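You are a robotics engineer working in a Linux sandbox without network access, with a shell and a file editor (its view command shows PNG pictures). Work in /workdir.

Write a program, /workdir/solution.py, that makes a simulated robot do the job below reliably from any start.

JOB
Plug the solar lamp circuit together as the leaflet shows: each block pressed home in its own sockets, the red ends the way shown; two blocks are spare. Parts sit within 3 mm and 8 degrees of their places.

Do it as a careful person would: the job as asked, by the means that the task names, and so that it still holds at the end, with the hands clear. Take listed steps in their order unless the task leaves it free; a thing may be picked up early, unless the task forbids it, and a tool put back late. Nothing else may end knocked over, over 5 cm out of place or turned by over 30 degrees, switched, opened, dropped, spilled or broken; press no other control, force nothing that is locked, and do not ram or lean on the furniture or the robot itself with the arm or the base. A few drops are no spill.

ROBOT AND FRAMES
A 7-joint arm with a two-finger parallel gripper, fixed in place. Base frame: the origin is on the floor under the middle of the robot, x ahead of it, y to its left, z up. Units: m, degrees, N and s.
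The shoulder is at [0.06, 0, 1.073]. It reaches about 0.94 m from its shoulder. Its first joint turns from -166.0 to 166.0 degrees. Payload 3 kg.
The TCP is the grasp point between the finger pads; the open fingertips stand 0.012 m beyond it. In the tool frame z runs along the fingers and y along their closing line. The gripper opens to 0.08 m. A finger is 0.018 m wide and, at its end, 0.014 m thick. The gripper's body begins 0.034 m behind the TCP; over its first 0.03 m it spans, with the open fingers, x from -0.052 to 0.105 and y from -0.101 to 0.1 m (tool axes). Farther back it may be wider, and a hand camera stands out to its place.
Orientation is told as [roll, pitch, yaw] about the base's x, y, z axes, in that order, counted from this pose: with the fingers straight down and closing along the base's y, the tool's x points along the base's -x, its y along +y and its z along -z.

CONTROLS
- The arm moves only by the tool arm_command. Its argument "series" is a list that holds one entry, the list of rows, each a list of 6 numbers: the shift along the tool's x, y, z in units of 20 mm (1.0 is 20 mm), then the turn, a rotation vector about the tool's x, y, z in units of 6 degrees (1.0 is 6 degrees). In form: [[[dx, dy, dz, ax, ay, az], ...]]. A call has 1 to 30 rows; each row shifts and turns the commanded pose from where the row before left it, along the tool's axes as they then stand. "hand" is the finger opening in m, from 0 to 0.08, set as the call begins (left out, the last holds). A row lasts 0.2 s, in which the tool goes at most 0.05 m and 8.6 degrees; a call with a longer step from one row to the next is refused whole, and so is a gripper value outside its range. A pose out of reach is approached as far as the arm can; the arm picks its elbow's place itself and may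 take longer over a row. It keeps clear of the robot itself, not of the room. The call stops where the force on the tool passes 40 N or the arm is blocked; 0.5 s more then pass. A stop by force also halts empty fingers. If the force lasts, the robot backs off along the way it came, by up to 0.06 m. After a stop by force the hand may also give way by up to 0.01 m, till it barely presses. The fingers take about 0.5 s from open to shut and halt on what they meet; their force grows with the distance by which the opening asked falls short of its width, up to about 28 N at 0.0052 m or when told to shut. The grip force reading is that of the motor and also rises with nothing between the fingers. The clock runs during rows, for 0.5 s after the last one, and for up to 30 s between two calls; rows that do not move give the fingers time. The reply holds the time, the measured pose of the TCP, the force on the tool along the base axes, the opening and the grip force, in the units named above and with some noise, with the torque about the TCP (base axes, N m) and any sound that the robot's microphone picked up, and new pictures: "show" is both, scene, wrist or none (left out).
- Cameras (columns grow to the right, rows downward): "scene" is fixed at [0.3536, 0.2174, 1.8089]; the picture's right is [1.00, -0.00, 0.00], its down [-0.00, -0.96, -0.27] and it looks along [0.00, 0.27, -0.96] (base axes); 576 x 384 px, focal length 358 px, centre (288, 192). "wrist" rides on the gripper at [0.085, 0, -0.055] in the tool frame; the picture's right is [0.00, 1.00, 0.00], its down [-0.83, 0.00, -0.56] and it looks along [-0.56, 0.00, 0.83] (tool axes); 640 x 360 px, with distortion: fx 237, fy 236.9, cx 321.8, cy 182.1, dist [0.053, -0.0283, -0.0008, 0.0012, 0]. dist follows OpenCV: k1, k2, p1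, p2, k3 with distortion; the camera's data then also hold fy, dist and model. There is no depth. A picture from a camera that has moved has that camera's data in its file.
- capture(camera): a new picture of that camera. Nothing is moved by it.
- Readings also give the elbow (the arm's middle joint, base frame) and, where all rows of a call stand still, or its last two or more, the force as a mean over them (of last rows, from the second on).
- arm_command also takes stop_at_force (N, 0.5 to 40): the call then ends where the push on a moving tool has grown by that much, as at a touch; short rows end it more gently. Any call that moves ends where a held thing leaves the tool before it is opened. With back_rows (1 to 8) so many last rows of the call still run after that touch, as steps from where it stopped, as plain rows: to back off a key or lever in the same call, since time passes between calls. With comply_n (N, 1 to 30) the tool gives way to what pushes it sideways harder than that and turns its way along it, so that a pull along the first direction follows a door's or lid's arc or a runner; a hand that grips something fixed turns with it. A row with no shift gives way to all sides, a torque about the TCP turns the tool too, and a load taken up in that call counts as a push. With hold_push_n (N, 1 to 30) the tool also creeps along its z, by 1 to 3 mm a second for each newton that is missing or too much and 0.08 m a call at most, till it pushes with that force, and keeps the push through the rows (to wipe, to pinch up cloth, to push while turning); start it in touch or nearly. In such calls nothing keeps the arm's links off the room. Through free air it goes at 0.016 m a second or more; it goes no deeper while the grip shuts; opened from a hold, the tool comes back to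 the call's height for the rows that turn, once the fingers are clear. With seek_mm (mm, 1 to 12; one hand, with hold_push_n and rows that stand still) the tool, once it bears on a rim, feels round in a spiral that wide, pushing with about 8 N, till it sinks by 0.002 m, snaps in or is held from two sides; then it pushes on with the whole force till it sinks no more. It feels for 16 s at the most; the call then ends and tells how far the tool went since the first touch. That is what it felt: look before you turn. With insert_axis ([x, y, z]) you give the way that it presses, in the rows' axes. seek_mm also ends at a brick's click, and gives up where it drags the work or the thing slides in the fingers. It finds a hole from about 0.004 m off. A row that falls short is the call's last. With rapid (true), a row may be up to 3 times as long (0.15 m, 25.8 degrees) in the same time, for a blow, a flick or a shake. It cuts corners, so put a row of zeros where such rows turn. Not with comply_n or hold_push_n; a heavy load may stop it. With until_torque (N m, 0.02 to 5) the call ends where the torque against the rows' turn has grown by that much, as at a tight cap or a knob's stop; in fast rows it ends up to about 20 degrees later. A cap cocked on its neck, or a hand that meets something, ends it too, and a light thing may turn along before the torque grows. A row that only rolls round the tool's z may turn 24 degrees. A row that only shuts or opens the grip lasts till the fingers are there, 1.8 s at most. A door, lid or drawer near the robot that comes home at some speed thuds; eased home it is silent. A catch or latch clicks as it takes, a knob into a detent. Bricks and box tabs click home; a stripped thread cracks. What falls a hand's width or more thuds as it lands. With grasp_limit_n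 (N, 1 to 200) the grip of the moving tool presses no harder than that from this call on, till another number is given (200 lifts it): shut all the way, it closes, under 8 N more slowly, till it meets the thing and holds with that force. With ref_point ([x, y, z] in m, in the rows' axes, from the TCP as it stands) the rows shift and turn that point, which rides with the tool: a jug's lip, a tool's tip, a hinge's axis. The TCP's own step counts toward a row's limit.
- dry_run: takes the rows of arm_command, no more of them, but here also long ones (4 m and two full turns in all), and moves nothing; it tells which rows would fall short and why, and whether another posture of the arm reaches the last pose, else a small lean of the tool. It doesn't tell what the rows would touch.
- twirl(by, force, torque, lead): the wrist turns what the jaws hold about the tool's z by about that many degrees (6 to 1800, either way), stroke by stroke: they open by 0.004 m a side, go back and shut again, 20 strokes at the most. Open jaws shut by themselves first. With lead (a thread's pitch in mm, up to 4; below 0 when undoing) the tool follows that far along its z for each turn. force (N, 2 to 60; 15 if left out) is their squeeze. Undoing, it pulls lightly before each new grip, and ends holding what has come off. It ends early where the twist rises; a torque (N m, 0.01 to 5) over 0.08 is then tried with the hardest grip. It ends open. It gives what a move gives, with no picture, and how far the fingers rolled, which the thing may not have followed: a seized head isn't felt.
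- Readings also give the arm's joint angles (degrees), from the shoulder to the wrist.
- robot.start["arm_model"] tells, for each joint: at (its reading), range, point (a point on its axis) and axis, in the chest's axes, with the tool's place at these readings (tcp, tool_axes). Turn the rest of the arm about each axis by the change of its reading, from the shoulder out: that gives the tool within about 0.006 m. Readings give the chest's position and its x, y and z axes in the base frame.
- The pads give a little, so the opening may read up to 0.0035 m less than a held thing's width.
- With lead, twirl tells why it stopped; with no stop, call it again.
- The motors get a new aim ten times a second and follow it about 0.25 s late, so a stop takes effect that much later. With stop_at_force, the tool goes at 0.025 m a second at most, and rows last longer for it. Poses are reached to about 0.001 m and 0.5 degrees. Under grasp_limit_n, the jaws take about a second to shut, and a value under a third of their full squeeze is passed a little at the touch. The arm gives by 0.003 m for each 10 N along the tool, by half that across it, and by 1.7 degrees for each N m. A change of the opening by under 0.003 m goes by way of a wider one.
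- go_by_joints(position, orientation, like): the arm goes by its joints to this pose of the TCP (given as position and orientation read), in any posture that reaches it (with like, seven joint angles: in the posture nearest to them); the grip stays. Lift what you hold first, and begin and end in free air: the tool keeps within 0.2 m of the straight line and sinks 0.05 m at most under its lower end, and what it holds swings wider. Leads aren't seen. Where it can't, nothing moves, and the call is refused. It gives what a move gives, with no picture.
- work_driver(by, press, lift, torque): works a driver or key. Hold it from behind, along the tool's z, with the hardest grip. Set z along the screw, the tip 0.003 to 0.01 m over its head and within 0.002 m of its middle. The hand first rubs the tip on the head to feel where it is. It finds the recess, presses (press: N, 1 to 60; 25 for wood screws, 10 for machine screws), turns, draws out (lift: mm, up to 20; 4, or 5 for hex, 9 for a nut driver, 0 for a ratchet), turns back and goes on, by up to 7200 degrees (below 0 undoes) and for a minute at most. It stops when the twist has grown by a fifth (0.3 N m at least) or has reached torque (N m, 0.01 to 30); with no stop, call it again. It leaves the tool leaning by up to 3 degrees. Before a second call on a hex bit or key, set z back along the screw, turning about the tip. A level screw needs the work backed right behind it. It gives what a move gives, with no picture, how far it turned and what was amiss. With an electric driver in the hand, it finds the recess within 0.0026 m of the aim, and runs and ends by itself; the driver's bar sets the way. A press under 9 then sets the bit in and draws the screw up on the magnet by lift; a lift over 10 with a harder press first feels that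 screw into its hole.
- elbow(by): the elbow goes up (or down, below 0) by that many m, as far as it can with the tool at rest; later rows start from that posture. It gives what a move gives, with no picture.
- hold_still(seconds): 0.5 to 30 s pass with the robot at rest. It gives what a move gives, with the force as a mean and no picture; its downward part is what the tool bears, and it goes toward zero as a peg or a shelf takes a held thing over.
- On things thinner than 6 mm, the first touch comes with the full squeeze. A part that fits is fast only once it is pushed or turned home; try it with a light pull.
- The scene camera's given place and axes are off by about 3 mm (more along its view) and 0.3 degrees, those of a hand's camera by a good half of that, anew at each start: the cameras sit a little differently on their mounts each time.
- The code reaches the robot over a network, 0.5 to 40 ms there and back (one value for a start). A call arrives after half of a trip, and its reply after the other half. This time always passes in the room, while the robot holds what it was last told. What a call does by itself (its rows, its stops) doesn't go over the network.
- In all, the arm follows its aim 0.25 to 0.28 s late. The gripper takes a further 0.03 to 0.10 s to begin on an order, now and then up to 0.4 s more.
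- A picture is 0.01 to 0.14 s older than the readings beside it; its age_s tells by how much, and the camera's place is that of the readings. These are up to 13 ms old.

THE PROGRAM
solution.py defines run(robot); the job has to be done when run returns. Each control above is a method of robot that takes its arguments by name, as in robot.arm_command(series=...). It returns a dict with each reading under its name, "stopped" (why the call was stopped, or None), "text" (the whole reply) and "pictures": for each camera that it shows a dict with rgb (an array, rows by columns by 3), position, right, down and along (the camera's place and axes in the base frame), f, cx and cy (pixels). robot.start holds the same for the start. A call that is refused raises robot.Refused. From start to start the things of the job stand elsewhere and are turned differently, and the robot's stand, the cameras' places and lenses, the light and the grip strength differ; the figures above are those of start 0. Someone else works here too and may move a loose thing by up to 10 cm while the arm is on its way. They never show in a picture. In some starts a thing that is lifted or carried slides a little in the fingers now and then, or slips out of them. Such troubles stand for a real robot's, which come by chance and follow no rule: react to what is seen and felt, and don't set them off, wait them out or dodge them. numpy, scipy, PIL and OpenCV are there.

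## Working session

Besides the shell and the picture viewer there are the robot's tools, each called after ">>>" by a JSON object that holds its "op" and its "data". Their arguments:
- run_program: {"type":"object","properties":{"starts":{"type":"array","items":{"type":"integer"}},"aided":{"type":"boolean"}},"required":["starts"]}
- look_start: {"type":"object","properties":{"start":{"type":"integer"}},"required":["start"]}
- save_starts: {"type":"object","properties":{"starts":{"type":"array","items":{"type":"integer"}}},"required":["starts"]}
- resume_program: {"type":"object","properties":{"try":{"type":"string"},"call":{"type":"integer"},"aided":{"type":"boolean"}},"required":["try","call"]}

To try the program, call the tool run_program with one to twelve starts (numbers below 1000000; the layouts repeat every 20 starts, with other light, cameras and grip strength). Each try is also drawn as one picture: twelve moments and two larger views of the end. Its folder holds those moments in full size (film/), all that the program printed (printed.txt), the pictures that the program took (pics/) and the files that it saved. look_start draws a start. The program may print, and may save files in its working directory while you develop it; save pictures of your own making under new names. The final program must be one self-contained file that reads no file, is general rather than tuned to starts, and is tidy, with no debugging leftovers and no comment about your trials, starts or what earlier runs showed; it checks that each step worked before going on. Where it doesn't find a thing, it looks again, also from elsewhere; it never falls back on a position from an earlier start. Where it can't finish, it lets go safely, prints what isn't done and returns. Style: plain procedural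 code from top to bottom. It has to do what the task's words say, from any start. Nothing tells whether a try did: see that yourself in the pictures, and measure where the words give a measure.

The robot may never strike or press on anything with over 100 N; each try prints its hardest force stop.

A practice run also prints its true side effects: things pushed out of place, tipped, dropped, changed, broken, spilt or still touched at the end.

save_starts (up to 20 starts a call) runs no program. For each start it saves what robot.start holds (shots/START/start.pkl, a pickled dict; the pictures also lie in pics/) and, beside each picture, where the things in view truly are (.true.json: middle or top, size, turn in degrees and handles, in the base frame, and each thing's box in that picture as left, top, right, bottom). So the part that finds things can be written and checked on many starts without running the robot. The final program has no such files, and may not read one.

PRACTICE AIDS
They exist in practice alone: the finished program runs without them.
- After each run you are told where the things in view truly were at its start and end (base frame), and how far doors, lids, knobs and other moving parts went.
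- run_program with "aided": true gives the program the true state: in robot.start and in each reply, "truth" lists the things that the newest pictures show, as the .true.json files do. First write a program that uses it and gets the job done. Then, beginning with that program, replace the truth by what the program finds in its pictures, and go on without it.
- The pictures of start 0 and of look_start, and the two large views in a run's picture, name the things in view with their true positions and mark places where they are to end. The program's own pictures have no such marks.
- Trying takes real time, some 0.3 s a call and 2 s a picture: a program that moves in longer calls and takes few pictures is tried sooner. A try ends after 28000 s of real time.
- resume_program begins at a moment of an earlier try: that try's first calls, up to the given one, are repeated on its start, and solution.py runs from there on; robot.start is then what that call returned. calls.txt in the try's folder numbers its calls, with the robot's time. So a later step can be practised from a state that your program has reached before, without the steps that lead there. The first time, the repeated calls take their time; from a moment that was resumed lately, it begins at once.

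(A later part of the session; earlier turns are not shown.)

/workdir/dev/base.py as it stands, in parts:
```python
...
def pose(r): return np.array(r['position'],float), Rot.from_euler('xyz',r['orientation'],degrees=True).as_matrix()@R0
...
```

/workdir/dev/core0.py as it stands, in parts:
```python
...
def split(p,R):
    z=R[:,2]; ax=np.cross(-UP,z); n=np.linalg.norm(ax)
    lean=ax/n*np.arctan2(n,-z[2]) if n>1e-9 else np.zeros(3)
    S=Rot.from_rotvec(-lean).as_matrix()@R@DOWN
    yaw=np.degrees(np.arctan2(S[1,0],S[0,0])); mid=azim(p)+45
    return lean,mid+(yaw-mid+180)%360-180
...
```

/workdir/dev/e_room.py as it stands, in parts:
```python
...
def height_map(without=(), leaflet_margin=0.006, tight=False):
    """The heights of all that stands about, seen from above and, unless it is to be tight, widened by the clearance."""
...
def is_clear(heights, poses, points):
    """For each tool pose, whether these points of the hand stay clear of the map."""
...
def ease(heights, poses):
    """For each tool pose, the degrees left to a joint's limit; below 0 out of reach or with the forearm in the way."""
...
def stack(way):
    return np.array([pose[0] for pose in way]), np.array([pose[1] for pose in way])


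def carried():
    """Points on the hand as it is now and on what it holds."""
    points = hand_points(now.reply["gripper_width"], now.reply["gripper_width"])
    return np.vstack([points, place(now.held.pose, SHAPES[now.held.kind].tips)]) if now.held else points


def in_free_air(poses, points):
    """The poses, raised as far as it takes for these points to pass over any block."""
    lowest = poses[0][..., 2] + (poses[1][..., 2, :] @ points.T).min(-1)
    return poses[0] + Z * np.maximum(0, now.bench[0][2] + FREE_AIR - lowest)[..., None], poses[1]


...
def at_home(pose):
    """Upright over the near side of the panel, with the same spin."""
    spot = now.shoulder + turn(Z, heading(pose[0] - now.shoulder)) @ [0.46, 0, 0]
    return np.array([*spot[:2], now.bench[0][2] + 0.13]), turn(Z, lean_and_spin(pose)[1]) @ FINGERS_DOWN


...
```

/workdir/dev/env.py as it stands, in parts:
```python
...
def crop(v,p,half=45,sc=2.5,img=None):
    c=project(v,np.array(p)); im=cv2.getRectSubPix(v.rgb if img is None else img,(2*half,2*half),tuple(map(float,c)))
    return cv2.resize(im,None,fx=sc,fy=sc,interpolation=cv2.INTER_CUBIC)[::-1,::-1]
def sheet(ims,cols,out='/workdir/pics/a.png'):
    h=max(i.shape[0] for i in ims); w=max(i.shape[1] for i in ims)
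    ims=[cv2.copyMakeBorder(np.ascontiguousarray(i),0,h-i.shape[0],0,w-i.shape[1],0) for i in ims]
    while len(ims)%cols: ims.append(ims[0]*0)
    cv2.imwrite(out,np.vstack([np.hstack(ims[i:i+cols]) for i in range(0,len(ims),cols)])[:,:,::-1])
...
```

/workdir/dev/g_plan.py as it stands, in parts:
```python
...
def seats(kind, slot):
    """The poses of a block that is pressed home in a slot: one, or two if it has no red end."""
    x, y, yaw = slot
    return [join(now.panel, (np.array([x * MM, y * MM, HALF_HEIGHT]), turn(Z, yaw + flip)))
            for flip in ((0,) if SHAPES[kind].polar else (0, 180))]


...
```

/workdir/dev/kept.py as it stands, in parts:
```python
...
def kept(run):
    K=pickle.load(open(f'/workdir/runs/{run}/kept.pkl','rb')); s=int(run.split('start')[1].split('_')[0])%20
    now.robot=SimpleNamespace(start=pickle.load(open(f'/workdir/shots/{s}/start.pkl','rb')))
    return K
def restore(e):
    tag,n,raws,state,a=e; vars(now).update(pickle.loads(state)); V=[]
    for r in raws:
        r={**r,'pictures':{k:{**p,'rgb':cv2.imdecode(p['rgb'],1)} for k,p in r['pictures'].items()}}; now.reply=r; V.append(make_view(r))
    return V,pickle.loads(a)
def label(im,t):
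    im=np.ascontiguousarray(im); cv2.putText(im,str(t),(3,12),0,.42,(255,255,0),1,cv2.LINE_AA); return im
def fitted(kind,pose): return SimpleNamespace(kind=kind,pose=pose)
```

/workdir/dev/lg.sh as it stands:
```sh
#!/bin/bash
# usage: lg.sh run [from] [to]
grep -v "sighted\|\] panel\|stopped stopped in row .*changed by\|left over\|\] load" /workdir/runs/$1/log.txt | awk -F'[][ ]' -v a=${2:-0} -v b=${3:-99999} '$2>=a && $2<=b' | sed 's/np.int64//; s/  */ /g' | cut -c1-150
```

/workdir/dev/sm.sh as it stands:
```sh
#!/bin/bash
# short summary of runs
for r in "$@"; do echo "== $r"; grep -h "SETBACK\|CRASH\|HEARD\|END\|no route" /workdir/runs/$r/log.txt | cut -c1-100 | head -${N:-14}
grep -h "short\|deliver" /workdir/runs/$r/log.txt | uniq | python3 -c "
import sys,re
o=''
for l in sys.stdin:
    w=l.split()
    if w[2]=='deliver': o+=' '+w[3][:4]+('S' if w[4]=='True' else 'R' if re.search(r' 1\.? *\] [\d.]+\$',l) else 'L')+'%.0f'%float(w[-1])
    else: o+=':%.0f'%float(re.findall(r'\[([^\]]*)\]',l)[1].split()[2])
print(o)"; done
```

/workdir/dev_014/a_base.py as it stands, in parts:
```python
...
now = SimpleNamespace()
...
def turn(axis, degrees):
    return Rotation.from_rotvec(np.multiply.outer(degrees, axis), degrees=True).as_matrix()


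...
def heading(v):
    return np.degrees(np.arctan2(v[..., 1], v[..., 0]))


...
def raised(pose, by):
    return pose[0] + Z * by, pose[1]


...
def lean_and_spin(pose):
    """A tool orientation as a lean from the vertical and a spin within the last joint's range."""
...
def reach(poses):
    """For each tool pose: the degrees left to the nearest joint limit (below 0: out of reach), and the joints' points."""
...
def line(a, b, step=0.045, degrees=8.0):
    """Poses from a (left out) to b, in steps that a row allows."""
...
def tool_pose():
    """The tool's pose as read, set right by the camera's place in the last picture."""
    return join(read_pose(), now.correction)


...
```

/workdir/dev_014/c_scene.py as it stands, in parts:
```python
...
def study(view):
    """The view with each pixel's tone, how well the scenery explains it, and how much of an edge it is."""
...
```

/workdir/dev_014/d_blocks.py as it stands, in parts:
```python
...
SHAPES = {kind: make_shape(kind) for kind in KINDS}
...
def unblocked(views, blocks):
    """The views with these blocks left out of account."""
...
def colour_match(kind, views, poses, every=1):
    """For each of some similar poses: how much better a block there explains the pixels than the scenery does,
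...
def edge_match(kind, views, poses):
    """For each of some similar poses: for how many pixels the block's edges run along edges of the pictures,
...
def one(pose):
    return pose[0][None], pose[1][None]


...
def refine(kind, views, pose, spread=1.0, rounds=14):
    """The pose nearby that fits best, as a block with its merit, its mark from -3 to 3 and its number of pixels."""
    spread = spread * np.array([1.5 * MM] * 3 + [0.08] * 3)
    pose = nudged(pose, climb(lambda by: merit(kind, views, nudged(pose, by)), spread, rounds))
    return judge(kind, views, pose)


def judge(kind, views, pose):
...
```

>>> {"op": "run_program", "data": {"starts": [21,22,24,25]}}

```text
start 21: the program ran to its end; ended at 1012 s after 499 calls; force stops 0; side effects: none; picture: runs/019_start21/film.png
truly, at the start (base frame, m): solar block middle [0.016, 0.727, 0.769], turned -74.0 degrees; diode block middle [0.599, 0.548, 0.763], turned 34.0 degrees; capacitor block middle [0.177, 0.785, 0.782], turned 32.0 degrees; fuse block middle [0.303, 0.474, 0.78], turned 172.0 degrees; resistor block middle [0.185, 0.715, 0.78], turned -99.0 degrees; lamp block middle [0.377, 0.398, 0.783], turned 16.0 degrees; link block middle [0.293, 0.767, 0.777], turned -169.0 degrees; link block middle [0.691, 0.339, 0.777], turned 167.0 degrees; link block middle [0.079, 0.663, 0.777], turned -102.0 degrees; link block middle [0.692, 0.454, 0.765], turned -81.0 degrees; link block middle [0.182, 0.582, 0.777], turned 15.0 degrees; link block middle [0.696, 0.397, 0.777], turned 62.0 degrees; socket panel middle [0.403, 0.544, 0.77], turned -45.0 degrees; circuit work board middle [0.385, 0.527, 0.762], turned -45.0 degrees; spare resistor block middle [0.59, 0.245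, 0.782], turned -45.0 degrees; spare lamp block middle [0.227, 0.777, 0.785], turned -45.0 degrees
truly, at the end (base frame, m): solar block middle [0.36, 0.628, 0.786], turned 45.0 degrees; diode block middle [0.403, 0.628, 0.788], turned 135.0 degrees; capacitor block middle [0.403, 0.586, 0.791], turned 44.0 degrees; fuse block middle [0.445, 0.586, 0.788], turned 135.0 degrees; resistor block middle [0.487, 0.501, 0.788], turned 45.0 degrees; lamp block middle [0.445, 0.458, 0.791], turned 45.0 degrees; link block middle [0.36, 0.543, 0.785], turned 45.0 degrees; link block middle [0.402, 0.458, 0.785], turned -45.0 degrees; link block middle [0.36, 0.501, 0.785], turned 135.0 degrees; link block middle [0.487, 0.543, 0.785], turned -45.0 degrees; link block middle [0.318, 0.544, 0.785], turned -45.0 degrees; link block middle [0.318, 0.586, 0.785], turned -135.0 degrees; circuit work board middle [0.385, 0.527, 0.762], turned -45.0 degrees; socket panel middle [0.402, 0.543, 0.77], turned -45.0 degrees; spare resistor block middle [0.59, 0.245, 0.782], turned -45.0 degrees; spare lamp block middle [0.227, 0.777, 0.785], turned -45.0 degrees
The link block isn't in its seat.
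All twelve blocks are plugged in.

start 22: the program ran to its end; ended at 1081 s after 521 calls; force stops 0; side effects: none; picture: runs/019_start22/film.png
truly, at the start (base frame, m): solar block middle [0.267, 0.818, 0.778], turned -172.0 degrees; diode block middle [0.291, 0.429, 0.78], turned -111.0 degrees; capacitor block middle [0.101, 0.817, 0.773], turned -71.0 degrees; fuse block middle [0.721, 0.326, 0.771], turned -154.0 degrees; resistor block middle [0.117, 0.729, 0.782], turned 76.0 degrees; lamp block middle [0.648, 0.516, 0.759], turned 106.0 degrees; link block middle [0.04, 0.732, 0.768], turned 82.0 degrees; link block middle [0.529, 0.238, 0.777], turned 28.0 degrees; link block middle [0.353, 0.387, 0.777], turned 103.0 degrees; link block middle [0.591, 0.148, 0.757], turned 4.0 degrees; link block middle [0.39, 0.761, 0.757], turned 67.0 degrees; link block middle [0.461, 0.272, 0.777], turned -27.0 degrees
truly, at the end (base frame, m): solar block middle [0.36, 0.629, 0.786], turned 45.0 degrees; diode block middle [0.403, 0.629, 0.788], turned 135.0 degrees; capacitor block middle [0.403, 0.587, 0.791], turned 45.0 degrees; fuse block middle [0.445, 0.587, 0.788], turned 135.0 degrees; resistor block middle [0.488, 0.502, 0.788], turned 45.0 degrees; lamp block middle [0.445, 0.459, 0.791], turned 45.0 degrees; link block middle [0.318, 0.587, 0.785], turned 45.0 degrees; link block middle [0.403, 0.459, 0.785], turned -45.0 degrees; link block middle [0.488, 0.544, 0.785], turned 135.0 degrees; circuit work board middle [0.385, 0.527, 0.762], turned -45.0 degrees; socket panel middle [0.403, 0.544, 0.77], turned -45.0 degrees; spare resistor block middle [0.59, 0.245, 0.782], turned -45.0 degrees; spare lamp block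 middle [0.227, 0.777, 0.785], turned -45.0 degrees
All twelve blocks are plugged in.

start 24: the program ran to its end; ended at 4365 s after 2022 calls; force stops 0; side effects: none; picture: runs/019_start24/film.png
truly, at the start (base frame, m): solar block middle [0.134, 0.67, 0.778], turned 174.0 degrees; diode block middle [0.427, 0.397, 0.768], turned 54.0 degrees; capacitor block middle [-0.016, 0.614, 0.782], turned -135.0 degrees; fuse block middle [0.518, 0.294, 0.78], turned -92.0 degrees; resistor block middle [-0.053, 0.801, 0.765], turned -50.0 degrees; lamp block middle [0.427, 0.499, 0.783], turned 165.0 degrees; link block middle [0.117, 0.508, 0.777], turned 174.0 degrees; link block middle [0.287, 0.334, 0.777], turned 106.0 degrees; link block middle [0.038, 0.593, 0.777], turned 14.0 degrees; link block middle [0.545, 0.518, 0.757], turned -13.0 degrees; link block middle [0.087, 0.541, 0.777], turned -92.0 degrees; link block middle [0.382, 0.214, 0.777], turned 48.0 degrees; spare resistor block middle [0.448, 0.245, 0.782], turned -45.0 degrees
truly, at the end (base frame, m): solar block middle [0.219, 0.629, 0.786], turned 45.0 degrees; diode block middle [0.261, 0.629, 0.788], turned 135.0 degrees; capacitor block middle [0.261, 0.587, 0.791], turned 45.0 degrees; fuse block middle [0.303, 0.587, 0.788], turned -46.0 degrees; resistor block middle [0.076, 0.538, 0.774], turned -167.0 degrees; lamp block middle [0.303, 0.459, 0.791], turned 45.0 degrees; link block middle [0.176, 0.544, 0.785], turned -45.0 degrees; link block middle [0.176, 0.587, 0.785], turned 44.0 degrees; link block middle [0.261, 0.459, 0.785], turned 135.0 degrees; link block middle [0.346, 0.544, 0.785], turned 135.0 degrees; link block middle [0.219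, 0.502, 0.785], turned 135.0 degrees; link block middle [0.219, 0.544, 0.785], turned 45.0 degrees; circuit work board middle [0.244, 0.527, 0.762], turned -45.0 degrees; socket panel middle [0.261, 0.544, 0.77], turned -45.0 degrees; spare lamp block middle [0.086, 0.777, 0.785], turned -45.0 degrees
solution.py:1550: RuntimeWarning: invalid value encountered in arccos
  trace("deliver", held.kind, is_seat, local(now.bench, pose[0]), pose[1][2], np.degrees(np.arccos(-tool[1][2, 2])))
Setback: the resistor block isn't where it was
Setback: the resistor block isn't where it was
Setback: the resistor block isn't where it was
Setback: the resistor block isn't where it was
Setback: the resistor block isn't where it was
Setback: the resistor block isn't where it was
Setback: the lift was stopped
The resistor block has slipped out.
The resistor block has slipped out.
Setback: the block was lost
Setback: the lift was stopped
The resistor block has slipped out.
Setback: the hand can't get at the resistor block
Setback: the camera can't get near the resistor block
Not done: the resistor block at (90, 30) mm on the panel.

start 25: the program ran to its end; ended at 1141 s after 596 calls; force stops 0; side effects: none; picture: runs/019_start25/film.png
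truly, at the start (base frame, m): solar block middle [0.31, 0.789, 0.759], turned 68.0 degrees; diode block middle [0.358, 0.644, 0.765], turned -138.0 degrees; capacitor block middle [0.1, 0.523, 0.782], turned 40.0 degrees; fuse block middle [0.45, 0.526, 0.78], turned 134.0 degrees; resistor block middle [0.284, 0.236, 0.759], turned 132.0 degrees; lamp block middle [0.583, 0.321, 0.783], turned -42.0 degrees; link block middle [0.215, 0.361, 0.777], turned 92.0 degrees; link block middle [0.503, 0.26, 0.777], turned -171.0 degrees; link block middle [0.031, 0.72, 0.768], turned -87.0 degrees; link block middle [0.153, 0.426, 0.777], turned 29.0 degrees; link block middle [0.206, 0.67, 0.779], turned -155.0 degrees; link block middle [0.491, 0.319, 0.777], turned 57.0 degrees; spare resistor block middle [0.519, 0.174, 0.782], turned -45.0 degrees
truly, at the end (base frame, m): solar block middle [0.289, 0.558, 0.786], turned 45.0 degrees; diode block middle [0.331, 0.558, 0.788], turned 136.0 degrees; capacitor block middle [0.332, 0.515, 0.791], turned 45.0 degrees; fuse block middle [0.374, 0.516, 0.788], turned 136.0 degrees; resistor block middle [0.417, 0.431, 0.788], turned 45.0 degrees; lamp block middle [0.374, 0.388, 0.791], turned 45.0 degrees; link block middle [0.247, 0.515, 0.785], turned -135.0 degrees; link block middle [0.247, 0.473, 0.785], turned -45.0 degrees; link block middle [0.417, 0.473, 0.785], turned -45.0 degrees; link block middle [0.332, 0.388, 0.785], turned 135.0 degrees; link block middle [0.289, 0.473, 0.785], turned -134.0 degrees; link block middle [0.289, 0.43, 0.785], turned 135.0 degrees; socket panel middle [0.332, 0.473, 0.77], turned -45.0 degrees; circuit work board middle [0.315, 0.456, 0.762], turned -45.0 degrees; spare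 resistor block middle [0.519, 0.174, 0.782], turned -45.0 degrees; circuit leaflet middle [0.584, 0.597, 0.883], turned -42.0 degrees
Setback: the resistor block isn't where it was
Setback: the resistor block isn't where it was
Setback: the resistor block isn't where it was
Setback: the resistor block isn't where it was
All twelve blocks are plugged in.
```

```bash
cd /workdir; N=30 dev/sm.sh 019_start21 019_start22 019_start24 019_start25
```

```text
== 019_start21
[245 520s] HEARD pop
[499 1012s] END cpu 180 left 0
 linkS0:0 linkS0:0 linkS0:0 linkS0:0 linkS10:0 linkL20:-1 linkS64:-1 linkS1:12:0 diodL17:1 diodR65:-1 diodS1:-0 solaS0:13:1 fuseS1:0 capaS6:1 lampS1:0 resiS0:0
== 019_start22
[521 1081s] END cpu 191 left 0
 linkS0:0 linkS0:0 linkS0:-0 linkS0:12:-0 linkR65:0 linkS2:0 linkL15:1 linkR65:-1 linkS1:12:-0 diodS0:-0 solaS15:0 fuseS0:0 capaS10:0 lampL30:0 lampR67:9:-4 lampS1:13:0 resiS1:12:0
== 019_start24
[178 377s] no route [0.187 0.169 0.085]
[490 998s] SETBACK the resistor block isn't where it was
[501 1019s] SETBACK the resistor block isn't where it was
[512 1043s] SETBACK the resistor block isn't where it was
[523 1067s] SETBACK the resistor block isn't where it was
[534 1092s] SETBACK the resistor block isn't where it was
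[544 1116s] SETBACK the resistor block isn't where it was
[582 1205s] SETBACK the lift was stopped
[972 2031s] SETBACK the block was lost
[998 2086s] SETBACK the lift was stopped
[2019 4344s] no route [-0.13  -0.139  0.058]
[2019 4344s] no route [-0.13  -0.139  0.059]
[2019 4344s] no route [-0.13  -0.139  0.059]
[2019 4344s] no route [-0.13  -0.139  0.058]
[2019 4344s] no route [-0.132 -0.143  0.058]
[2019 4344s] no route [-0.127 -0.136  0.058]
[2019 4344s] no route [-0.132 -0.143  0.057]
[2019 4344s] no route [-0.132 -0.143  0.058]
[2019 4344s] no route [-0.13  -0.139  0.057]
[2019 4344s] no route [-0.13  -0.139  0.058]
[2019 4344s] no route [-0.132 -0.143  0.058]
[2019 4344s] no route [-0.13  -0.139  0.059]
[2019 4344s] no route [-0.124 -0.141  0.057]
[2019 4344s] SETBACK the hand can't get at the resistor block
[2020 4359s] no route [-0.126 -0.148  0.09 ]
[2020 4359s] no route [-0.157 -0.114  0.093]
[2020 4359s] no route [-0.102 -0.159  0.069]
[2020 4359s] no route [-0.087 -0.161  0.067]
[2020 4359s] no route [-0.11  -0.149  0.111]
[2020 4359s] no route [-0.16  -0.139  0.101]
 linkS1:0 linkS1:0 linkS0:0 linkS1:0 linkS6:13:1 linkL15:0 linkR60:1 linkS1:-0 diodLnan:1 diodR69:-1 diodS0:12:0 solaS5:1 fuseS0:0 capaS0:0 lampS0:0 resiL10:-1 resiL10:-1 resiL10:2 resiL15:0 resiL5:-1 resiL10:-0 resiL10:0 resiL10:-1 resiL10:-1 resiL10:2 resiL0:0 resiL10:-0 resiL5:1 resiL10:-0 resiL20:1 resiL5:-1 resiL15:-0 resiL5 resiL0:-0 resiLnan:-1 resiLnan:-0 resiL5:-1 resiL10:-0 resiL5:0 resiL5:0 resiL0:-0 resiL0:-1 resiL5:0 resiL10:0 resiL0:-0 resiL10:1 resiL5:0 resiL15:-0 resiL0:0 resiL10:1 resiL5:1 resiL15:-1 resiL15:-1 resiL0:1 resiL0:1 resiL5:-1 resiL5:0 resiL0:0 resiL10:-1 resiL5:-1 resiL15:-0 resiL10:1 resiL10:0 resiL15:1 resiL10:0 resiL10:0 resiL15:-0 resiL15:0 resiL10:0 resiLnan:0 resiLnan:-0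 resiLnan:1 resiL0:1 resiL15:-0
== 019_start25
[508 988s] SETBACK the resistor block isn't where it was
[522 1013s] SETBACK the resistor block isn't where it was
[536 1037s] SETBACK the resistor block isn't where it was
[550 1065s] SETBACK the resistor block isn't where it was
[596 1141s] END cpu 152 left 0Traceback (most recent call last):
  File "<string>", line 7, in <module>
    else: o+=':%.0f'%float(re.findall(r'\[([^\]]*)\]',l)[1].split()[2])
                           ~~~~~~~~~~~~~~~~~~~~~~~~~~~~~^^^
IndexError: list index out of range
```

View /workdir/runs/019_start24/film.png

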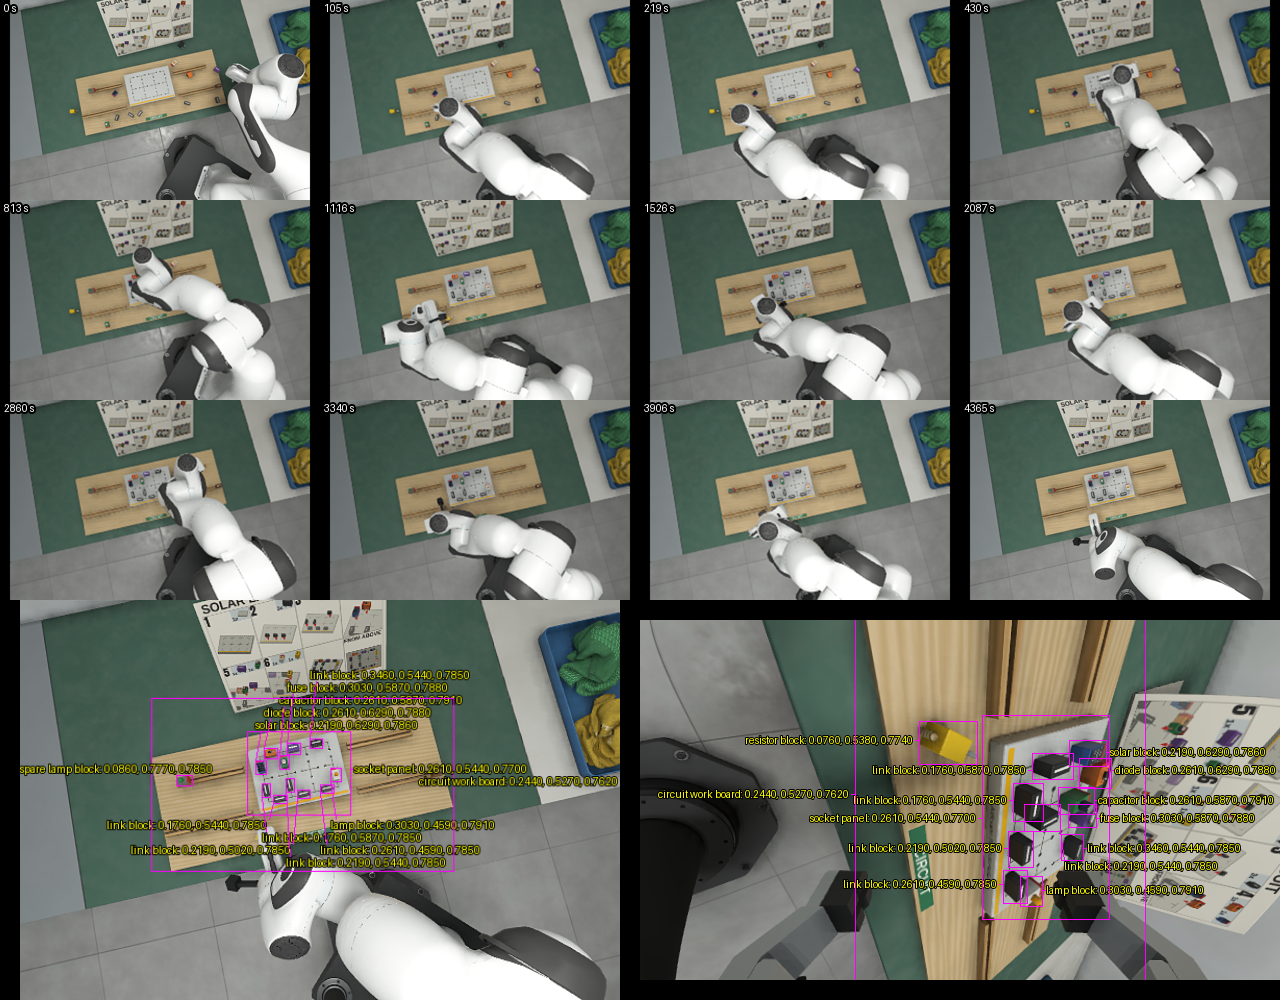

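```bash
cd /workdir; dev/lg.sh 019_start24 478 720
```

```text
[487 989s] inspected resistor 2.4 [-0.139 -0.14 -0.007] [-1. -0. -0.] -177.5
[490 998s] hover resistor 0.5 1269 [-0.047 0.762 0. ]
[490 998s] SETBACK the resistor block isn't where it was
[499 1012s] inspected resistor 2.4 [-0.139 -0.14 -0.007] [-1. -0. -0.] 145.9
[501 1019s] hover resistor 0.324 1272 [0.058 0.45 0. ]
[501 1019s] SETBACK the resistor block isn't where it was
[509 1034s] inspected resistor 2.5 [-0.139 -0.14 -0.007] [-1. -0. -0.] -3.7
[512 1043s] hover resistor 0.323 1235 [-0.098 0.818 0. ]
[512 1043s] SETBACK the resistor block isn't where it was
[520 1057s] inspected resistor 2.5 [-0.139 -0.14 -0.007] [-1. 0. -0.] -86.1
[523 1067s] hover resistor 0.321 1263 [-0.04 0.978 0. ]
[523 1067s] SETBACK the resistor block isn't where it was
[531 1080s] inspected resistor 2.5 [-0.139 -0.14 -0.007] [-1. -0. 0.] 55.7
[534 1092s] hover resistor -0.031 1270 [0.107 0.84 0. ]
[534 1092s] SETBACK the resistor block isn't where it was
[542 1106s] inspected resistor 2.4 [-0.139 -0.14 -0.007] [-1. 0. -0.] -177.1
[544 1116s] hover resistor 0.285 1285 [0.082 0.522 0. ]
[544 1116s] SETBACK the resistor block isn't where it was
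[552 1130s] inspected resistor 2.5 [-0.139 -0.14 -0.007] [-1. 0. -0.] -80.0
[554 1145s] hover resistor 2.6 1692 [0.158 0.128 0. ]
[558 1153s] grip resistor False 10 0.018 0.018 25.2 [ 0.154 0.699 -0.65 ]
[560 1156s] deliver resistor False [-0.13 -0.14 -0.007] [-1. 0. 0.] 10.0
[565 1166s] short resistor [ 0.8 -0.3 -0.9] True : the force on the tool changed b
[574 1180s] inspected resistor 2.5 [-0.13 -0.14 -0.007] [-1. 0. 0.] -177.9
[576 1194s] hover resistor 2.7 2495 [0.024 0.007 0. ]
[581 1203s] grip resistor False 0 0.028 0.026 24.9 [ 0.132 0.056 -0.034]
[582 1205s] stopped stopped in row 6: the held thing left the tool; the commanded pose is now the measured one [-0.5, -0.7, -0.9]
[582 1205s] SETBACK the lift was stopped
[598 1231s] inspected resistor 2.4 [-0.129 -0.142 -0.007] [-1. 0. 0.] 90.6
[601 1243s] hover resistor 2.4 2101 [0.429 0.097 0. ]
[606 1251s] grip resistor False -10 0.018 0.018 24.8 [-0.214 -0.785 -0.449]
[608 1254s] deliver resistor False [-0.13 -0.14 -0.007] [-1. 0. 0.] 10.0
[613 1265s] short resistor [0.8 0.8 1.5] True : the force on the tool changed b
[623 1280s] inspected resistor 2.4 [-0.131 -0.141 -0.007] [-1. 0. -0.] 177.3
[625 1292s] hover resistor 2.4 2216 [0.719 0.319 0. ]
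[629 1300s] grip resistor False -15 0.018 0.018 24.9 [ 0.239 0.248 -0.098]
[631 1302s] deliver resistor False [-0.15 -0.13 -0.007] [-1. 0. 0.] 15.0
[637 1314s] short resistor [ 0.4 -0.3 0.2] True : the force on the tool changed b
[650 1334s] inspected resistor 2.5 [-0.15 -0.13 -0.007] [-1. 0. -0.] -85.9
[652 1348s] hover resistor 2.7 1846 [ 0.524 -0.278 0. ]
[656 1355s] grip resistor False -5 0.018 0.018 25.1 [-0.2 -1. -0.4]
[658 1358s] deliver resistor False [-0.13 -0.14 -0.007] [-1. 0. 0.] 5.0
[663 1368s] short resistor [ 0.4 -1. -1. ] True : the force on the tool changed b
[672 1383s] inspected resistor 2.5 [-0.129 -0.139 -0.007] [-1. 0. -0.] -95.8
[674 1398s] hover resistor 2.4 2128 [ 0.78 -0.019 0. ]
[678 1405s] grip resistor False -10 0.018 0.018 24.8 [-0.803 0.195 -0.599]
[680 1408s] deliver resistor False [-0.14 -0.14 -0.007] [-1. 0. 0.] 10.0
[685 1418s] short resistor [-0.2 -0.3 -0. ] True : the force on the tool changed b
[695 1434s] inspected resistor 2.4 [-0.14 -0.14 -0.007] [-1. 0. 0.] 153.3
[697 1449s] hover resistor 2.8 1622 [0.137 0.025 0. ]
[701 1456s] grip resistor False 10 0.018 0.018 25.7 [-0.64 0.125 -0.337]
[703 1459s] deliver resistor False [-0.13 -0.14 -0.007] [-1. 0. 0.] 10.0
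[708 1471s] short resistor [0.1 0.2 0. ] True : the force on the tool changed b
[719 1487s] inspected resistor 2.4 [-0.13 -0.14 -0.007] [-1. 0. 0.] -49.5
```

```bash
cd /workdir; dev/lg.sh 019_start25 495 600; echo; dev/lg.sh 019_start21 225 330
```

```text
[504 978s] inspected resistor 2.5 [-0.21 -0.13 -0.013] [0. 1. 0.] -52.5
[506 981s] dry would fall short: row 16 (row 16: the arm would meet the robot's body; short by 0.001 m and 3.0 degrees; no clear posture reaches the l
[508 988s] hover resistor 0.916 1939 [ 0.243 -0.227 0. ]
[508 988s] SETBACK the resistor block isn't where it was
[517 999s] dry would fall short: row 17 (row 17: the arm would meet the robot's body; short by 0.003 m and 3.0 degrees; another posture of the arm rea
[519 1005s] inspected resistor 2.4 [-0.21 -0.129 -0.013] [-0. 1. 0.] -52.1
[522 1013s] hover resistor 0.851 1921 [-0.063 -0.304 0. ]
[522 1013s] SETBACK the resistor block isn't where it was
[532 1030s] inspected resistor 2.4 [-0.209 -0.129 -0.013] [ 0. 1. -0.] -51.9
[534 1033s] dry would fall short: row 8 (row 8: the arm would meet the robot's body; short by 0.003 m and 6.0 degrees; no clear posture reaches the la
[536 1037s] hover resistor 0.939 1938 [-1. -0.3 0. ]
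[536 1037s] SETBACK the resistor block isn't where it was
[547 1057s] inspected resistor 2.4 [-0.209 -0.129 -0.013] [ 0. 1. -0.] -51.7
[550 1065s] hover resistor 0.911 1963 [-0.528 0.11 0. ]
[550 1065s] SETBACK the resistor block isn't where it was
[560 1079s] inspected resistor 2.5 [-0.209 -0.129 -0.013] [-0. 1. 0.] -52.0
[562 1083s] dry would fall short: row 7 (row 7: the arm would meet the robot's body; short by 0.002 m and 7.0 degrees; no clear posture reaches the la
[564 1087s] hover resistor 1.1 1900 [-0.101 -0.126 0. ]
[568 1095s] grip resistor True 55 0.029 0.03 35.0 [-0.6 0.126 0.437]
[570 1098s] held resistor 84 [-0.2 0.1 -0.1] far 7 [-1.7 1.5 4.5]
[570 1098s] deliver resistor True [0.089 0.029 0.011] [0. 0. 1.] 34.9
[572 1100s] dry would fall short: row 7, 8, 9, 10, 11, 12, 13, 14, 15, 16, 17 (row 7: joint 3, 5 at its end (1 is at the shoulder); short by 0.006 m a
[574 1105s] held resistor 90 [-0.4 -0.2 0.2] far 6 [-1.4 0.9 3.1]
[576 1109s] sockets 4 4
[576 1109s] held resistor 98 [-0.2 -0. 0.2] far 3 [-1. 0.7 3.1]
[579 1115s] short resistor [ 0.2 -0.8 0. ] True : the force on the tool changed b
[579 1115s] short resistor [ 0.2 -0.8 0. ] True : the force on the tool changed b
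[580 1116s] snapped None
[584 1123s] sockets 2 2
[584 1123s] seated resistor 2.4 3902
[593 1137s] seated link 1.4 4866
[593 1137s] seated link 0.626 8109
[593 1137s] seated link 0.675 5643
[593 1137s] seated link 1.1 2855
[593 1137s] seated link 0.799 8884
[593 1137s] seated link 0.843 5810
[593 1137s] seated diode 2.3 14035
[593 1137s] seated solar 2.4 4262
[593 1137s] seated fuse 2.1 6921
[593 1137s] seated capacitor 2.3 9235
[593 1137s] seated lamp -0.125 2665
[593 1137s] seated resistor 2.3 7709
[596 1141s] END cpu 152 left 0

[225 475s] snapped None
[230 483s] seated link -2.4 1343
[236 498s] inspected link 1.9 [0.06 0.06 0.011] [ 0.008 -0.036 0.999] 135.4
[240 513s] hover link 2.2 1842 [ 0.815 -0.173 0. ]
[244 520s] grip link True 0 0.014 0.014 26.1 [-0.044 0.307 0.055]
[245 520s] HEARD pop
[246 522s] held link 65 [-0.2 -0.5 -1.3] far 10 [-0.4 -0.3 -2.6]
[246 522s] deliver link True [0.06 0.06 0.011] [0. 0. 1.] 0.522
[249 530s] held link 75 [-0.3 -0.4 -1.8] far 12 [-0.5 -0.2 -3.1]
[251 534s] held link 62 [-0.2 -0.4 -1.7] far 11 [-0.4 -0.3 -3. ]
[254 539s] short link [ 0.4 0.5 12.2] False the force on the tool changed by
[255 541s] stopped stopped in row 3: it sank and bears again, or is held from two sides; the commanded pose is now the measured one [-0.6, 0.1, 0.3]
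[255 541s] short link [ 0.6 -0.2 0.2] True it sank and bears again, or is h
[256 542s] snapped None
[260 549s] seated link 2.2 1880
[267 567s] inspected diode 2.6 [ 0.141 0.141 -0.018] [-0.297 0.955 0.025] 34.3
[270 582s] hover diode 2.8 2249 [ 0.32 -0.324 0. ]
[275 591s] grip diode False 0 0.022 0.022 26.0 [-0.063 -0.133 -0.354]
[277 594s] deliver diode False [ 0.16 -0.03 -0.013] [0. 1. 0.] 17.3
[283 606s] short diode [-1.2 1.6 0.7] True : the force on the tool changed b
[295 622s] inspected diode 2.4 [ 0.153 -0.031 -0.013] [0. 1. 0.] 25.8
[297 626s] hover diode 2.3 2796 [-0.033 -0.518 0. ]
[302 635s] grip diode True -25 0.03 0.03 26.3 [ 0.608 -0.259 -0.511]
[304 638s] held diode 107 [-0.4 -0.5 -0.1] far 9 [-0.9 -0.4 -1.3]
[304 638s] deliver diode False [ 0.176 -0.08 0.009] [0. 0. 1.] 65.1
[307 643s] held diode 114 [-0.4 -0.4 0.5] far 5 [-0.5 -0.3 0.5]
[309 648s] sockets 0 0
[309 648s] held diode 102 [-0.4 -0.4 0.6] far 6 [-0.8 -0.1 0.5]
[312 654s] short diode [ 0.6 0.5 -0.7] True None
[312 654s] short diode [ 0.6 0.5 -0.7] True None
[322 671s] inspected diode 2.2 [ 0.177 -0.08 0.003] [-0. -0. 1.] -42.9
[324 677s] hover diode 2.7 2146 [ 0.9 -1.1 0. ]
[328 684s] grip diode True 0 0.018 0.018 26.2 [-0.163 0.879 -0.143]
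[330 687s] held diode 21 [-0.2 -0.4 0.9] far 80 [ 0. -2.2 2.2]
[330 687s] deliver diode True [-0.06 0.06 0.011] [0. 0. 1.] 1.3
```

```bash
cd /workdir; dev/lg.sh 019_start24 455 487; echo ...; dev/lg.sh 019_start24 1990 2022 | uniq | head -30; tail -5 runs/019_start24/calls.txt | cut -c1-300; cat dev/kept.py
```

```text
[457 929s] sockets 5 5
[457 929s] seated lamp 0.907 2475
[463 942s] inspected resistor 2.8 [-0.408 -0.04 -0.016] [-1. -0. -0.] -4.7
[466 950s] hover resistor 2.8 1837 [-0.005 -0.443 0. ]
[470 957s] grip resistor True -10 0.018 0.018 25.2 [-0.6 0.418 0.789]
[472 960s] held resistor 107 [0.1 0.2 0.3] far 2 [0.3 0.3 1. ]
[472 960s] deliver resistor False [-0.14 -0.14 -0.007] [-1. 0. 0.] 10.2
[477 974s] short resistor [-0.3 0.5 -1.2] True : the force on the tool changed b
[487 989s] inspected resistor 2.4 [-0.139 -0.14 -0.007] [-1. -0. -0.] -177.5
...
[1994 4291s] inspected resistor 2.4 [-0.131 -0.141 -0.007] [-1. 0. 0.] -38.1
[1997 4307s] hover resistor 2.8 1535 [0.282 0.149 0. ]
[2001 4314s] grip resistor False 15 0.018 0.018 25.1 [-0.066 0.736 -0.428]
[2003 4317s] deliver resistor False [-0.13 -0.14 -0.007] [-1. 0. 0.] 15.0
[2008 4328s] short resistor [ 0.3 -0.5 -0.4] True : the force on the tool changed b
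[2019 4344s] inspected resistor 2.5 [-0.13 -0.139 -0.007] [-1. 0. 0.] -22.6
[2019 4344s] no route [-0.13 -0.139 0.058]
[2019 4344s] no route [-0.13 -0.139 0.059]
[2019 4344s] no route [-0.13 -0.139 0.058]
[2019 4344s] no route [-0.132 -0.143 0.058]
[2019 4344s] no route [-0.127 -0.136 0.058]
[2019 4344s] no route [-0.132 -0.143 0.057]
[2019 4344s] no route [-0.132 -0.143 0.058]
[2019 4344s] no route [-0.13 -0.139 0.057]
[2019 4344s] no route [-0.13 -0.139 0.058]
[2019 4344s] no route [-0.132 -0.143 0.058]
[2019 4344s] no route [-0.13 -0.139 0.059]
[2019 4344s] no route [-0.124 -0.141 0.057]
[2019 4344s] SETBACK the hand can't get at the resistor block
[2020 4359s] no route [-0.126 -0.148 0.09 ]
[2020 4359s] no route [-0.157 -0.114 0.093]
[2020 4359s] no route [-0.102 -0.159 0.069]
[2020 4359s] no route [-0.087 -0.161 0.067]
[2020 4359s] no route [-0.11 -0.149 0.111]
[2020 4359s] no route [-0.16 -0.139 0.101]
[2020 4359s] no route [-0.125 -0.154 0.075]
[2020 4359s] SETBACK the camera can't get near the resistor block
[2022 4364s] END cpu 1028 left 1
2018 4341.1 s dry_run
2019 4344.3 s arm_command
2020 4358.9 s arm_command
2021 4363.4 s arm_command
2022 4364.5 s arm_command
exec(open('/workdir/dev/t_blk.py').read())
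def kept(run):
    K=pickle.load(open(f'/workdir/runs/{run}/kept.pkl','rb')); s=int(run.split('start')[1].split('_')[0])%20
    now.robot=SimpleNamespace(start=pickle.load(open(f'/workdir/shots/{s}/start.pkl','rb')))
    return K
def restore(e):
    tag,n,raws,state,a=e; vars(now).update(pickle.loads(state)); V=[]
    for r in raws:
        r={**r,'pictures':{k:{**p,'rgb':cv2.imdecode(p['rgb'],1)} for k,p in r['pictures'].items()}}; now.reply=r; V.append(make_view(r))
    return V,pickle.loads(a)
def label(im,t):
    im=np.ascontiguousarray(im); cv2.putText(im,str(t),(3,12),0,.42,(255,255,0),1,cv2.LINE_AA); return im
def fitted(kind,pose): return SimpleNamespace(kind=kind,pose=pose)
```

```bash
cd /workdir; cat > dev/t_nr.py <<'E'
exec(open('/workdir/dev/kept.py').read())
K=kept('019_start24')
e=[e for e in K if e[0]=='inspect'][-1]
V,a=restore(e)
print(e[1], now.reply['joint angles'], now.reply['position'], now.reply['orientation'], now.reply['elbow'])
p=tool_pose(); print(lean_and_spin(p), heading(p[0]-now.shoulder))
print(reach(one(p))[0], ease(height_map(),one(p)), is_clear(height_map(leaflet_margin=0.03),one(in_free_air(p,carried())),carried()))
print(now.robot.start['arm_model']['range'])
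w=[in_free_air(q,carried()) for q in line(in_free_air(p,carried()),at_home(p),0.034)]
print(reach(stack(w))[0], ease(height_map(),stack(w)))
E
python3 dev/t_nr.py; cat dev/t_blk.py | head -40
```

```text
2019 [83.0, 8.3, 6.9, 144.8, -97.2, 22.6, -134.3] [0.056, 0.4763, 0.8684] [36.0, 3.3, -43.3] [0.0635, 0.1264, 1.3745]
(array([ 0.49078747, -0.39636924,  0.        ]), np.float64(-44.37539850808085)) 90.57475228291483
[-1.] [-1.] [ True]
[[-164.0, 164.0], [-99.0, 99.0], [-164.0, 164.0], [6.0, 174.0], [-164.0, 164.0], [-33.0, 179.0], [-209.0, 119.0]]
[-1. -1. -1. -1. -1. -1.] [-1. -1. -1. -1. -1. -1.]
import os; os.environ['OMP_NUM_THREADS']=os.environ['OPENBLAS_NUM_THREADS']='1'
exec(open('/workdir/dev/env.py').read())
cv2.setNumThreads(1)
def draw(v,fit,half=45,sc=2.5):
    c=project(v,fit.pose[0]); im=np.ascontiguousarray(crop(v,fit.pose[0],half,sc)[::-1,::-1]); sh=SHAPES[fit.kind]
    e=edges_seen(sh,local(fit.pose,eye(v)[0]))[1]
    for p in (project(v,place(fit.pose,e[:,:3]))-c+half)*sc-.5: cv2.circle(im,tuple((p*16).astype(int)),10,(0,255,255),-1,cv2.LINE_AA,4)
    return im[::-1,::-1]
def errs(b,f):
    tips=place(f.pose,SHAPES[f.kind].tips); tilt=np.degrees(np.arccos(np.clip(f.pose[1][2,2],-1,1)))
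    if b['tilt']<2:
        T=upright(b); d=local(T,f.pose[0])*1000; R=f.pose[1]
        if not SHAPES[f.kind].polar and R[:,0]@T[1][:,0]<0: R=R@turn(Z,180)
        return d,Rotation.from_matrix(T[1].T@R).as_rotvec(degrees=True)
    return ((tips.min(0)+tips.max(0))/2-b['at'])*1000,np.array([tilt-b['tilt'],0,0])
def job(r):
    V,B=load(r); E=[]; ims=[]
    for b in B:
        W=unblocked([study(v) for v in V if same(v,b)],[])
        if not W: continue
        s=sightings(W,b['at']+[.002,.001,0],(.02,.02),[b['kind']])
        if not s: print(r,b['kind'],'no sighting'); continue
        s=min(s,key=lambda e:np.linalg.norm(e[2]-b['at']))
        f=search(b['kind'],W,s[2])
        if f is None: print(r,b['kind'],'none'); ims+=[crop(v,b['at'],40,2.5) for v in W]; continue
        d,a=errs(b,f)
        if b['tilt']<2: E.append([list(KINDS).index(b['kind']),*d,*a,f.mark,s[0],np.linalg.norm((s[2]-f.pose[0])[:2])*1000])
        bad=np.abs(d).max()>(1.7 if b['tilt']<2 else 4) or np.abs(a).max()>4.5
        if bad: print(r,b['kind'],b['tilt'],d.round(1),a.round(1),round(f.mark,2),round(s[0],2)); ims+=[draw(v,f,40,2.5) for v in W]
    return E,ims
if __name__=='__main__' and sys.argv[0].endswith('t_blk.py'):
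  import multiprocessing as mp
  R=mp.Pool(2).map(job,[r for r in runs() if r.split('start')[1] in sys.argv[1].split(',') or sys.argv[1]=='all'],1)
  E=np.array([e for r in R for e in r[0]]); ims=[e for r in R for e in r[1]]
  for k,n in enumerate(KINDS): e=E[E[:,0]==k,1:]; print(f'{n:15s}',np.median(e[:,:7],0).round(1),e[:,:6].std(0).round(1),e[:,6:8].min(0).round(2),e[:,8].max().round(1))
  if ims: sheet(ims[:45],9)
```

```bash
cd /workdir; cat > dev/t_hv.py <<'E'
exec(open('/workdir/dev/kept.py').read())
ims=[]
for run,tag,ns in (('019_start24','hover',(490,534,554)),('019_start25','hover',(508,564)),('019_start21','seated',(230,260)),('019_start25','seated',(593,))):
    K=kept(run)
    for e in K:
        if e[0]==tag and e[1] in ns:
            V,a=restore(e)
            b=fitted(a[0],a[1]) if tag=='hover' else a[0]
            if e[1]==593 and b.kind!='lamp': continue
            for v in V:
                s=study(v); u=unblocked([s],[o for o in now.blocks if np.linalg.norm(o.pose[0]-b.pose[0])>0.005])
                c,n=colour_match(b.kind,u,one(b.pose)); ed=edge_match(b.kind,u,one(b.pose))
                print(run,e[1],b.kind,c/(n+50),n,ed, ed/np.sqrt(n))
                ims.append(label(crop(v,b.pose[0],60,2),f'{run[-2:]} {e[1]} {(c/(n+50))[0]:.1f}'))
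sheet(ims,5)
E
python3 dev/t_hv.py; grep -n "def sheet" -A8 dev/env.py
```

```text
019_start24 490 resistor [0.39801888] [1265.44488738] [42.34861374] [1.1904676]
019_start24 534 resistor [-0.25528394] [1266.54622078] [53.81069946] [1.51202202]
019_start24 554 resistor [2.66736969] [1678.81400355] [56.99798965] [1.39109967]
019_start25 508 resistor [0.91098071] [1940.14485808] [63.56022263] [1.44300665]
019_start25 564 resistor [1.08643193] [1897.63075226] [63.65908051] [1.46135088]
019_start21 230 link [-2.3850202] [1343.46879582] [84.7043457] [2.31095719]
019_start21 260 link [2.2450208] [1879.94471421] [114.70956421] [2.64561772]
019_start25 593 lamp [0.] [0.] [0.] [nan]
019_start25 593 lamp [-0.24779319] [1336.95622448] [46.80006409] [1.27993482]
019_start25 593 lamp [-0.0280465] [1328.45676878] [44.5497818] [1.22228327]
27:def sheet(ims,cols,out='/workdir/pics/a.png'):
28-    h=max(i.shape[0] for i in ims); w=max(i.shape[1] for i in ims)
29-    ims=[cv2.copyMakeBorder(np.ascontiguousarray(i),0,h-i.shape[0],0,w-i.shape[1],0) for i in ims]
30-    while len(ims)%cols: ims.append(ims[0]*0)
31-    cv2.imwrite(out,np.vstack([np.hstack(ims[i:i+cols]) for i in range(0,len(ims),cols)])[:,:,::-1])
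32-def runs(): return sorted([r.split('/')[-2] for r in glob.glob('/workdir/runs/00[789]*/data.pkl')],key=lambda r:int(r.split('start')[1]))
33-def upright(b): return np.array([*b['at'][:2],b['foot_top_z'][0]+0.025+now.bias[2]]),turn(Z,b['yaw'])
34-def same(v,b): return isinstance(v.tag,dict) and v.tag['centre']==b['centre']/workdir/dev/t_hv.py:13: RuntimeWarning: invalid value encountered in divide
  print(run,e[1],b.kind,c/(n+50),n,ed, ed/np.sqrt(n))
```

View /workdir/pics/a.png

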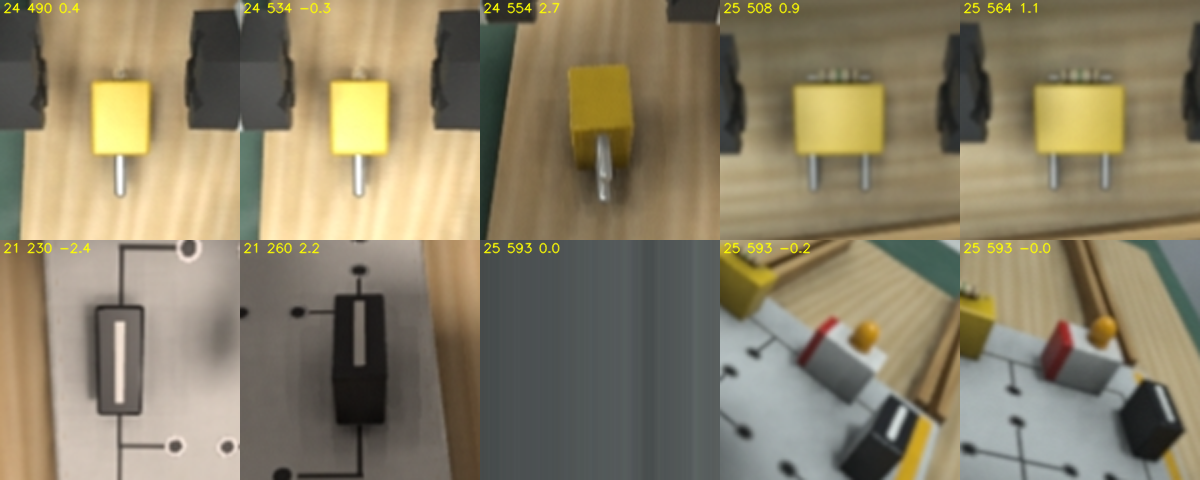

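```bash
cd /workdir; cat > dev/t_pres.py <<'E'
exec(open('/workdir/dev/kept.py').read())
import multiprocessing as mp
def job(run):
    K=kept(run); out=[]; rng=np.random.default_rng(0)
    for e in K:
        if e[1]>700: break
        if e[0]=='hover':
            V,a=restore(e); s=study(V[0]); kind,pose=a[0],a[1]
            rest=[o for o in now.blocks if np.linalg.norm(o.pose[0]-pose[0])>0.005]
            u=unblocked([s],rest)
            for sh in (0,0.008,0.02,0.04):
                p=(pose[0]+turn(Z,rng.uniform(0,360))@X*sh,pose[1])
                f=refine(kind,u,p,np.array([1,1,0,0,0,0.5]),8)
                ed=edge_match(kind,u,one(f.pose))[0]
                out.append(('hover',sh,kind,f.mark,ed/np.sqrt(f.pixels+50),f.pixels,np.linalg.norm(f.pose[0]-p[0])*1000,run,e[1]))
        if e[0]=='seated':
            V,a=restore(e); S=[study(v) for v in V]; b=a[0]
            rest=[o for o in now.blocks if np.linalg.norm(o.pose[0]-b.pose[0])>0.005]
            u=unblocked(S,rest)
            def ev(tag,p,u):
                f=judge(b.kind,u,p); ed=edge_match(b.kind,u,one(p))[0]
                out.append((tag,0,b.kind,f.mark,ed/np.sqrt((f.pixels+50)*len(u)),f.pixels,f.merit,run,e[1]))
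            ev('seat',b.pose,u)
            if SHAPES[b.kind].polar: ev('flip',(b.pose[0],b.pose[1]@turn(Z,180)),u)
            ev('high',raised(b.pose,0.013),u)
            for sl in ((30,-30,90),(30,30,90),(0,0,0),(60,0,0)): ev('empty',seats(b.kind,sl)[0],unblocked(S,now.blocks))
    return out
R=[r for o in mp.Pool(2).map(job,[r.split('/')[-1] for r in sorted(glob.glob('/workdir/runs/01[89]*'))],1) for r in o]
pickle.dump(R,open('/workdir/dev/pres.pkl','wb'))
for tag,sh in [('hover',s) for s in (0,0.008,0.02,0.04)]+[('seat',0),('flip',0),('high',0),('empty',0)]:
    A=np.array([r[3:7] for r in R if r[0]==tag and r[1]==sh and r[5]>300])
    print(tag,sh,len(A),'mark',np.percentile(A[:,0],[0,2,10,50,90,98,100]).round(1),'edge',np.percentile(A[:,1],[0,2,10,50,90,98,100]).round(1),'sum',np.percentile(A[:,0]+3*A[:,1],[0,2,10,50,90,98,100]).round(1))
E
time python3 dev/t_pres.py
```

```text
hover 0 143 mark [-0.   0.3  1.8  2.6  2.8  2.9  2.9] edge [0.4 0.6 0.9 1.5 2.6 2.8 2.9] sum [ 1.7  3.7  4.7  7.  10.3 10.9 11.5]
hover 0.008 143 mark [-0.1  0.3  1.7  2.6  2.8  2.9  2.9] edge [0.4 0.7 0.9 1.5 2.5 2.8 2.9] sum [ 1.9  3.7  4.8  7.   9.9 10.8 11.3]
hover 0.02 136 mark [-4.3 -2.2  0.1  2.1  2.7  2.9  2.9] edge [-0.8 -0.7 -0.4  0.5  1.6  2.5  2.8] sum [-5.9 -3.8 -0.9  3.5  7.5 10.1 11.2]
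hover 0.04 110 mark [-4.9 -4.8 -4.6 -2.2  1.1  2.4  2.9] edge [-1.6 -1.5 -1.1 -0.6 -0.   0.8  1.3] sum [-9.5 -8.5 -7.1 -4.4  0.3  4.6  6.6]
seat 0 180 mark [-2.4 -0.   0.5  1.9  2.4  2.8  2.9] edge [0.5 0.7 0.9 1.5 2.6 2.7 2.7] sum [ 2.3  2.8  4.1  6.3  9.7 10.1 10.2]
flip 0 60 mark [-2.9 -2.8 -2.7 -1.   2.   2.1  2.2] edge [0.4 0.4 0.5 0.8 1.1 1.2 1.5] sum [-1.3 -1.2 -0.7  1.4  5.2  5.6  5.7]
high 0 180 mark [-3.  -2.5 -1.9 -0.8  0.3  0.6  0.8] edge [-0.9 -0.9 -0.7 -0.4 -0.1  0.3  1.9] sum [-4.7 -4.  -3.7 -1.9 -0.3  1.2  3.8]
empty 0 696 mark [-5.  -5.  -4.9 -4.5 -4.  -3.6 -3.2] edge [-2.2 -2.  -1.5 -1.2 -0.9 -0.7 -0.5] sum [-11.3 -10.4  -9.2  -8.3  -7.1  -6.4  -5.4]
real	1m44.961s
user	2m31.433s
sys	0m30.902s
```

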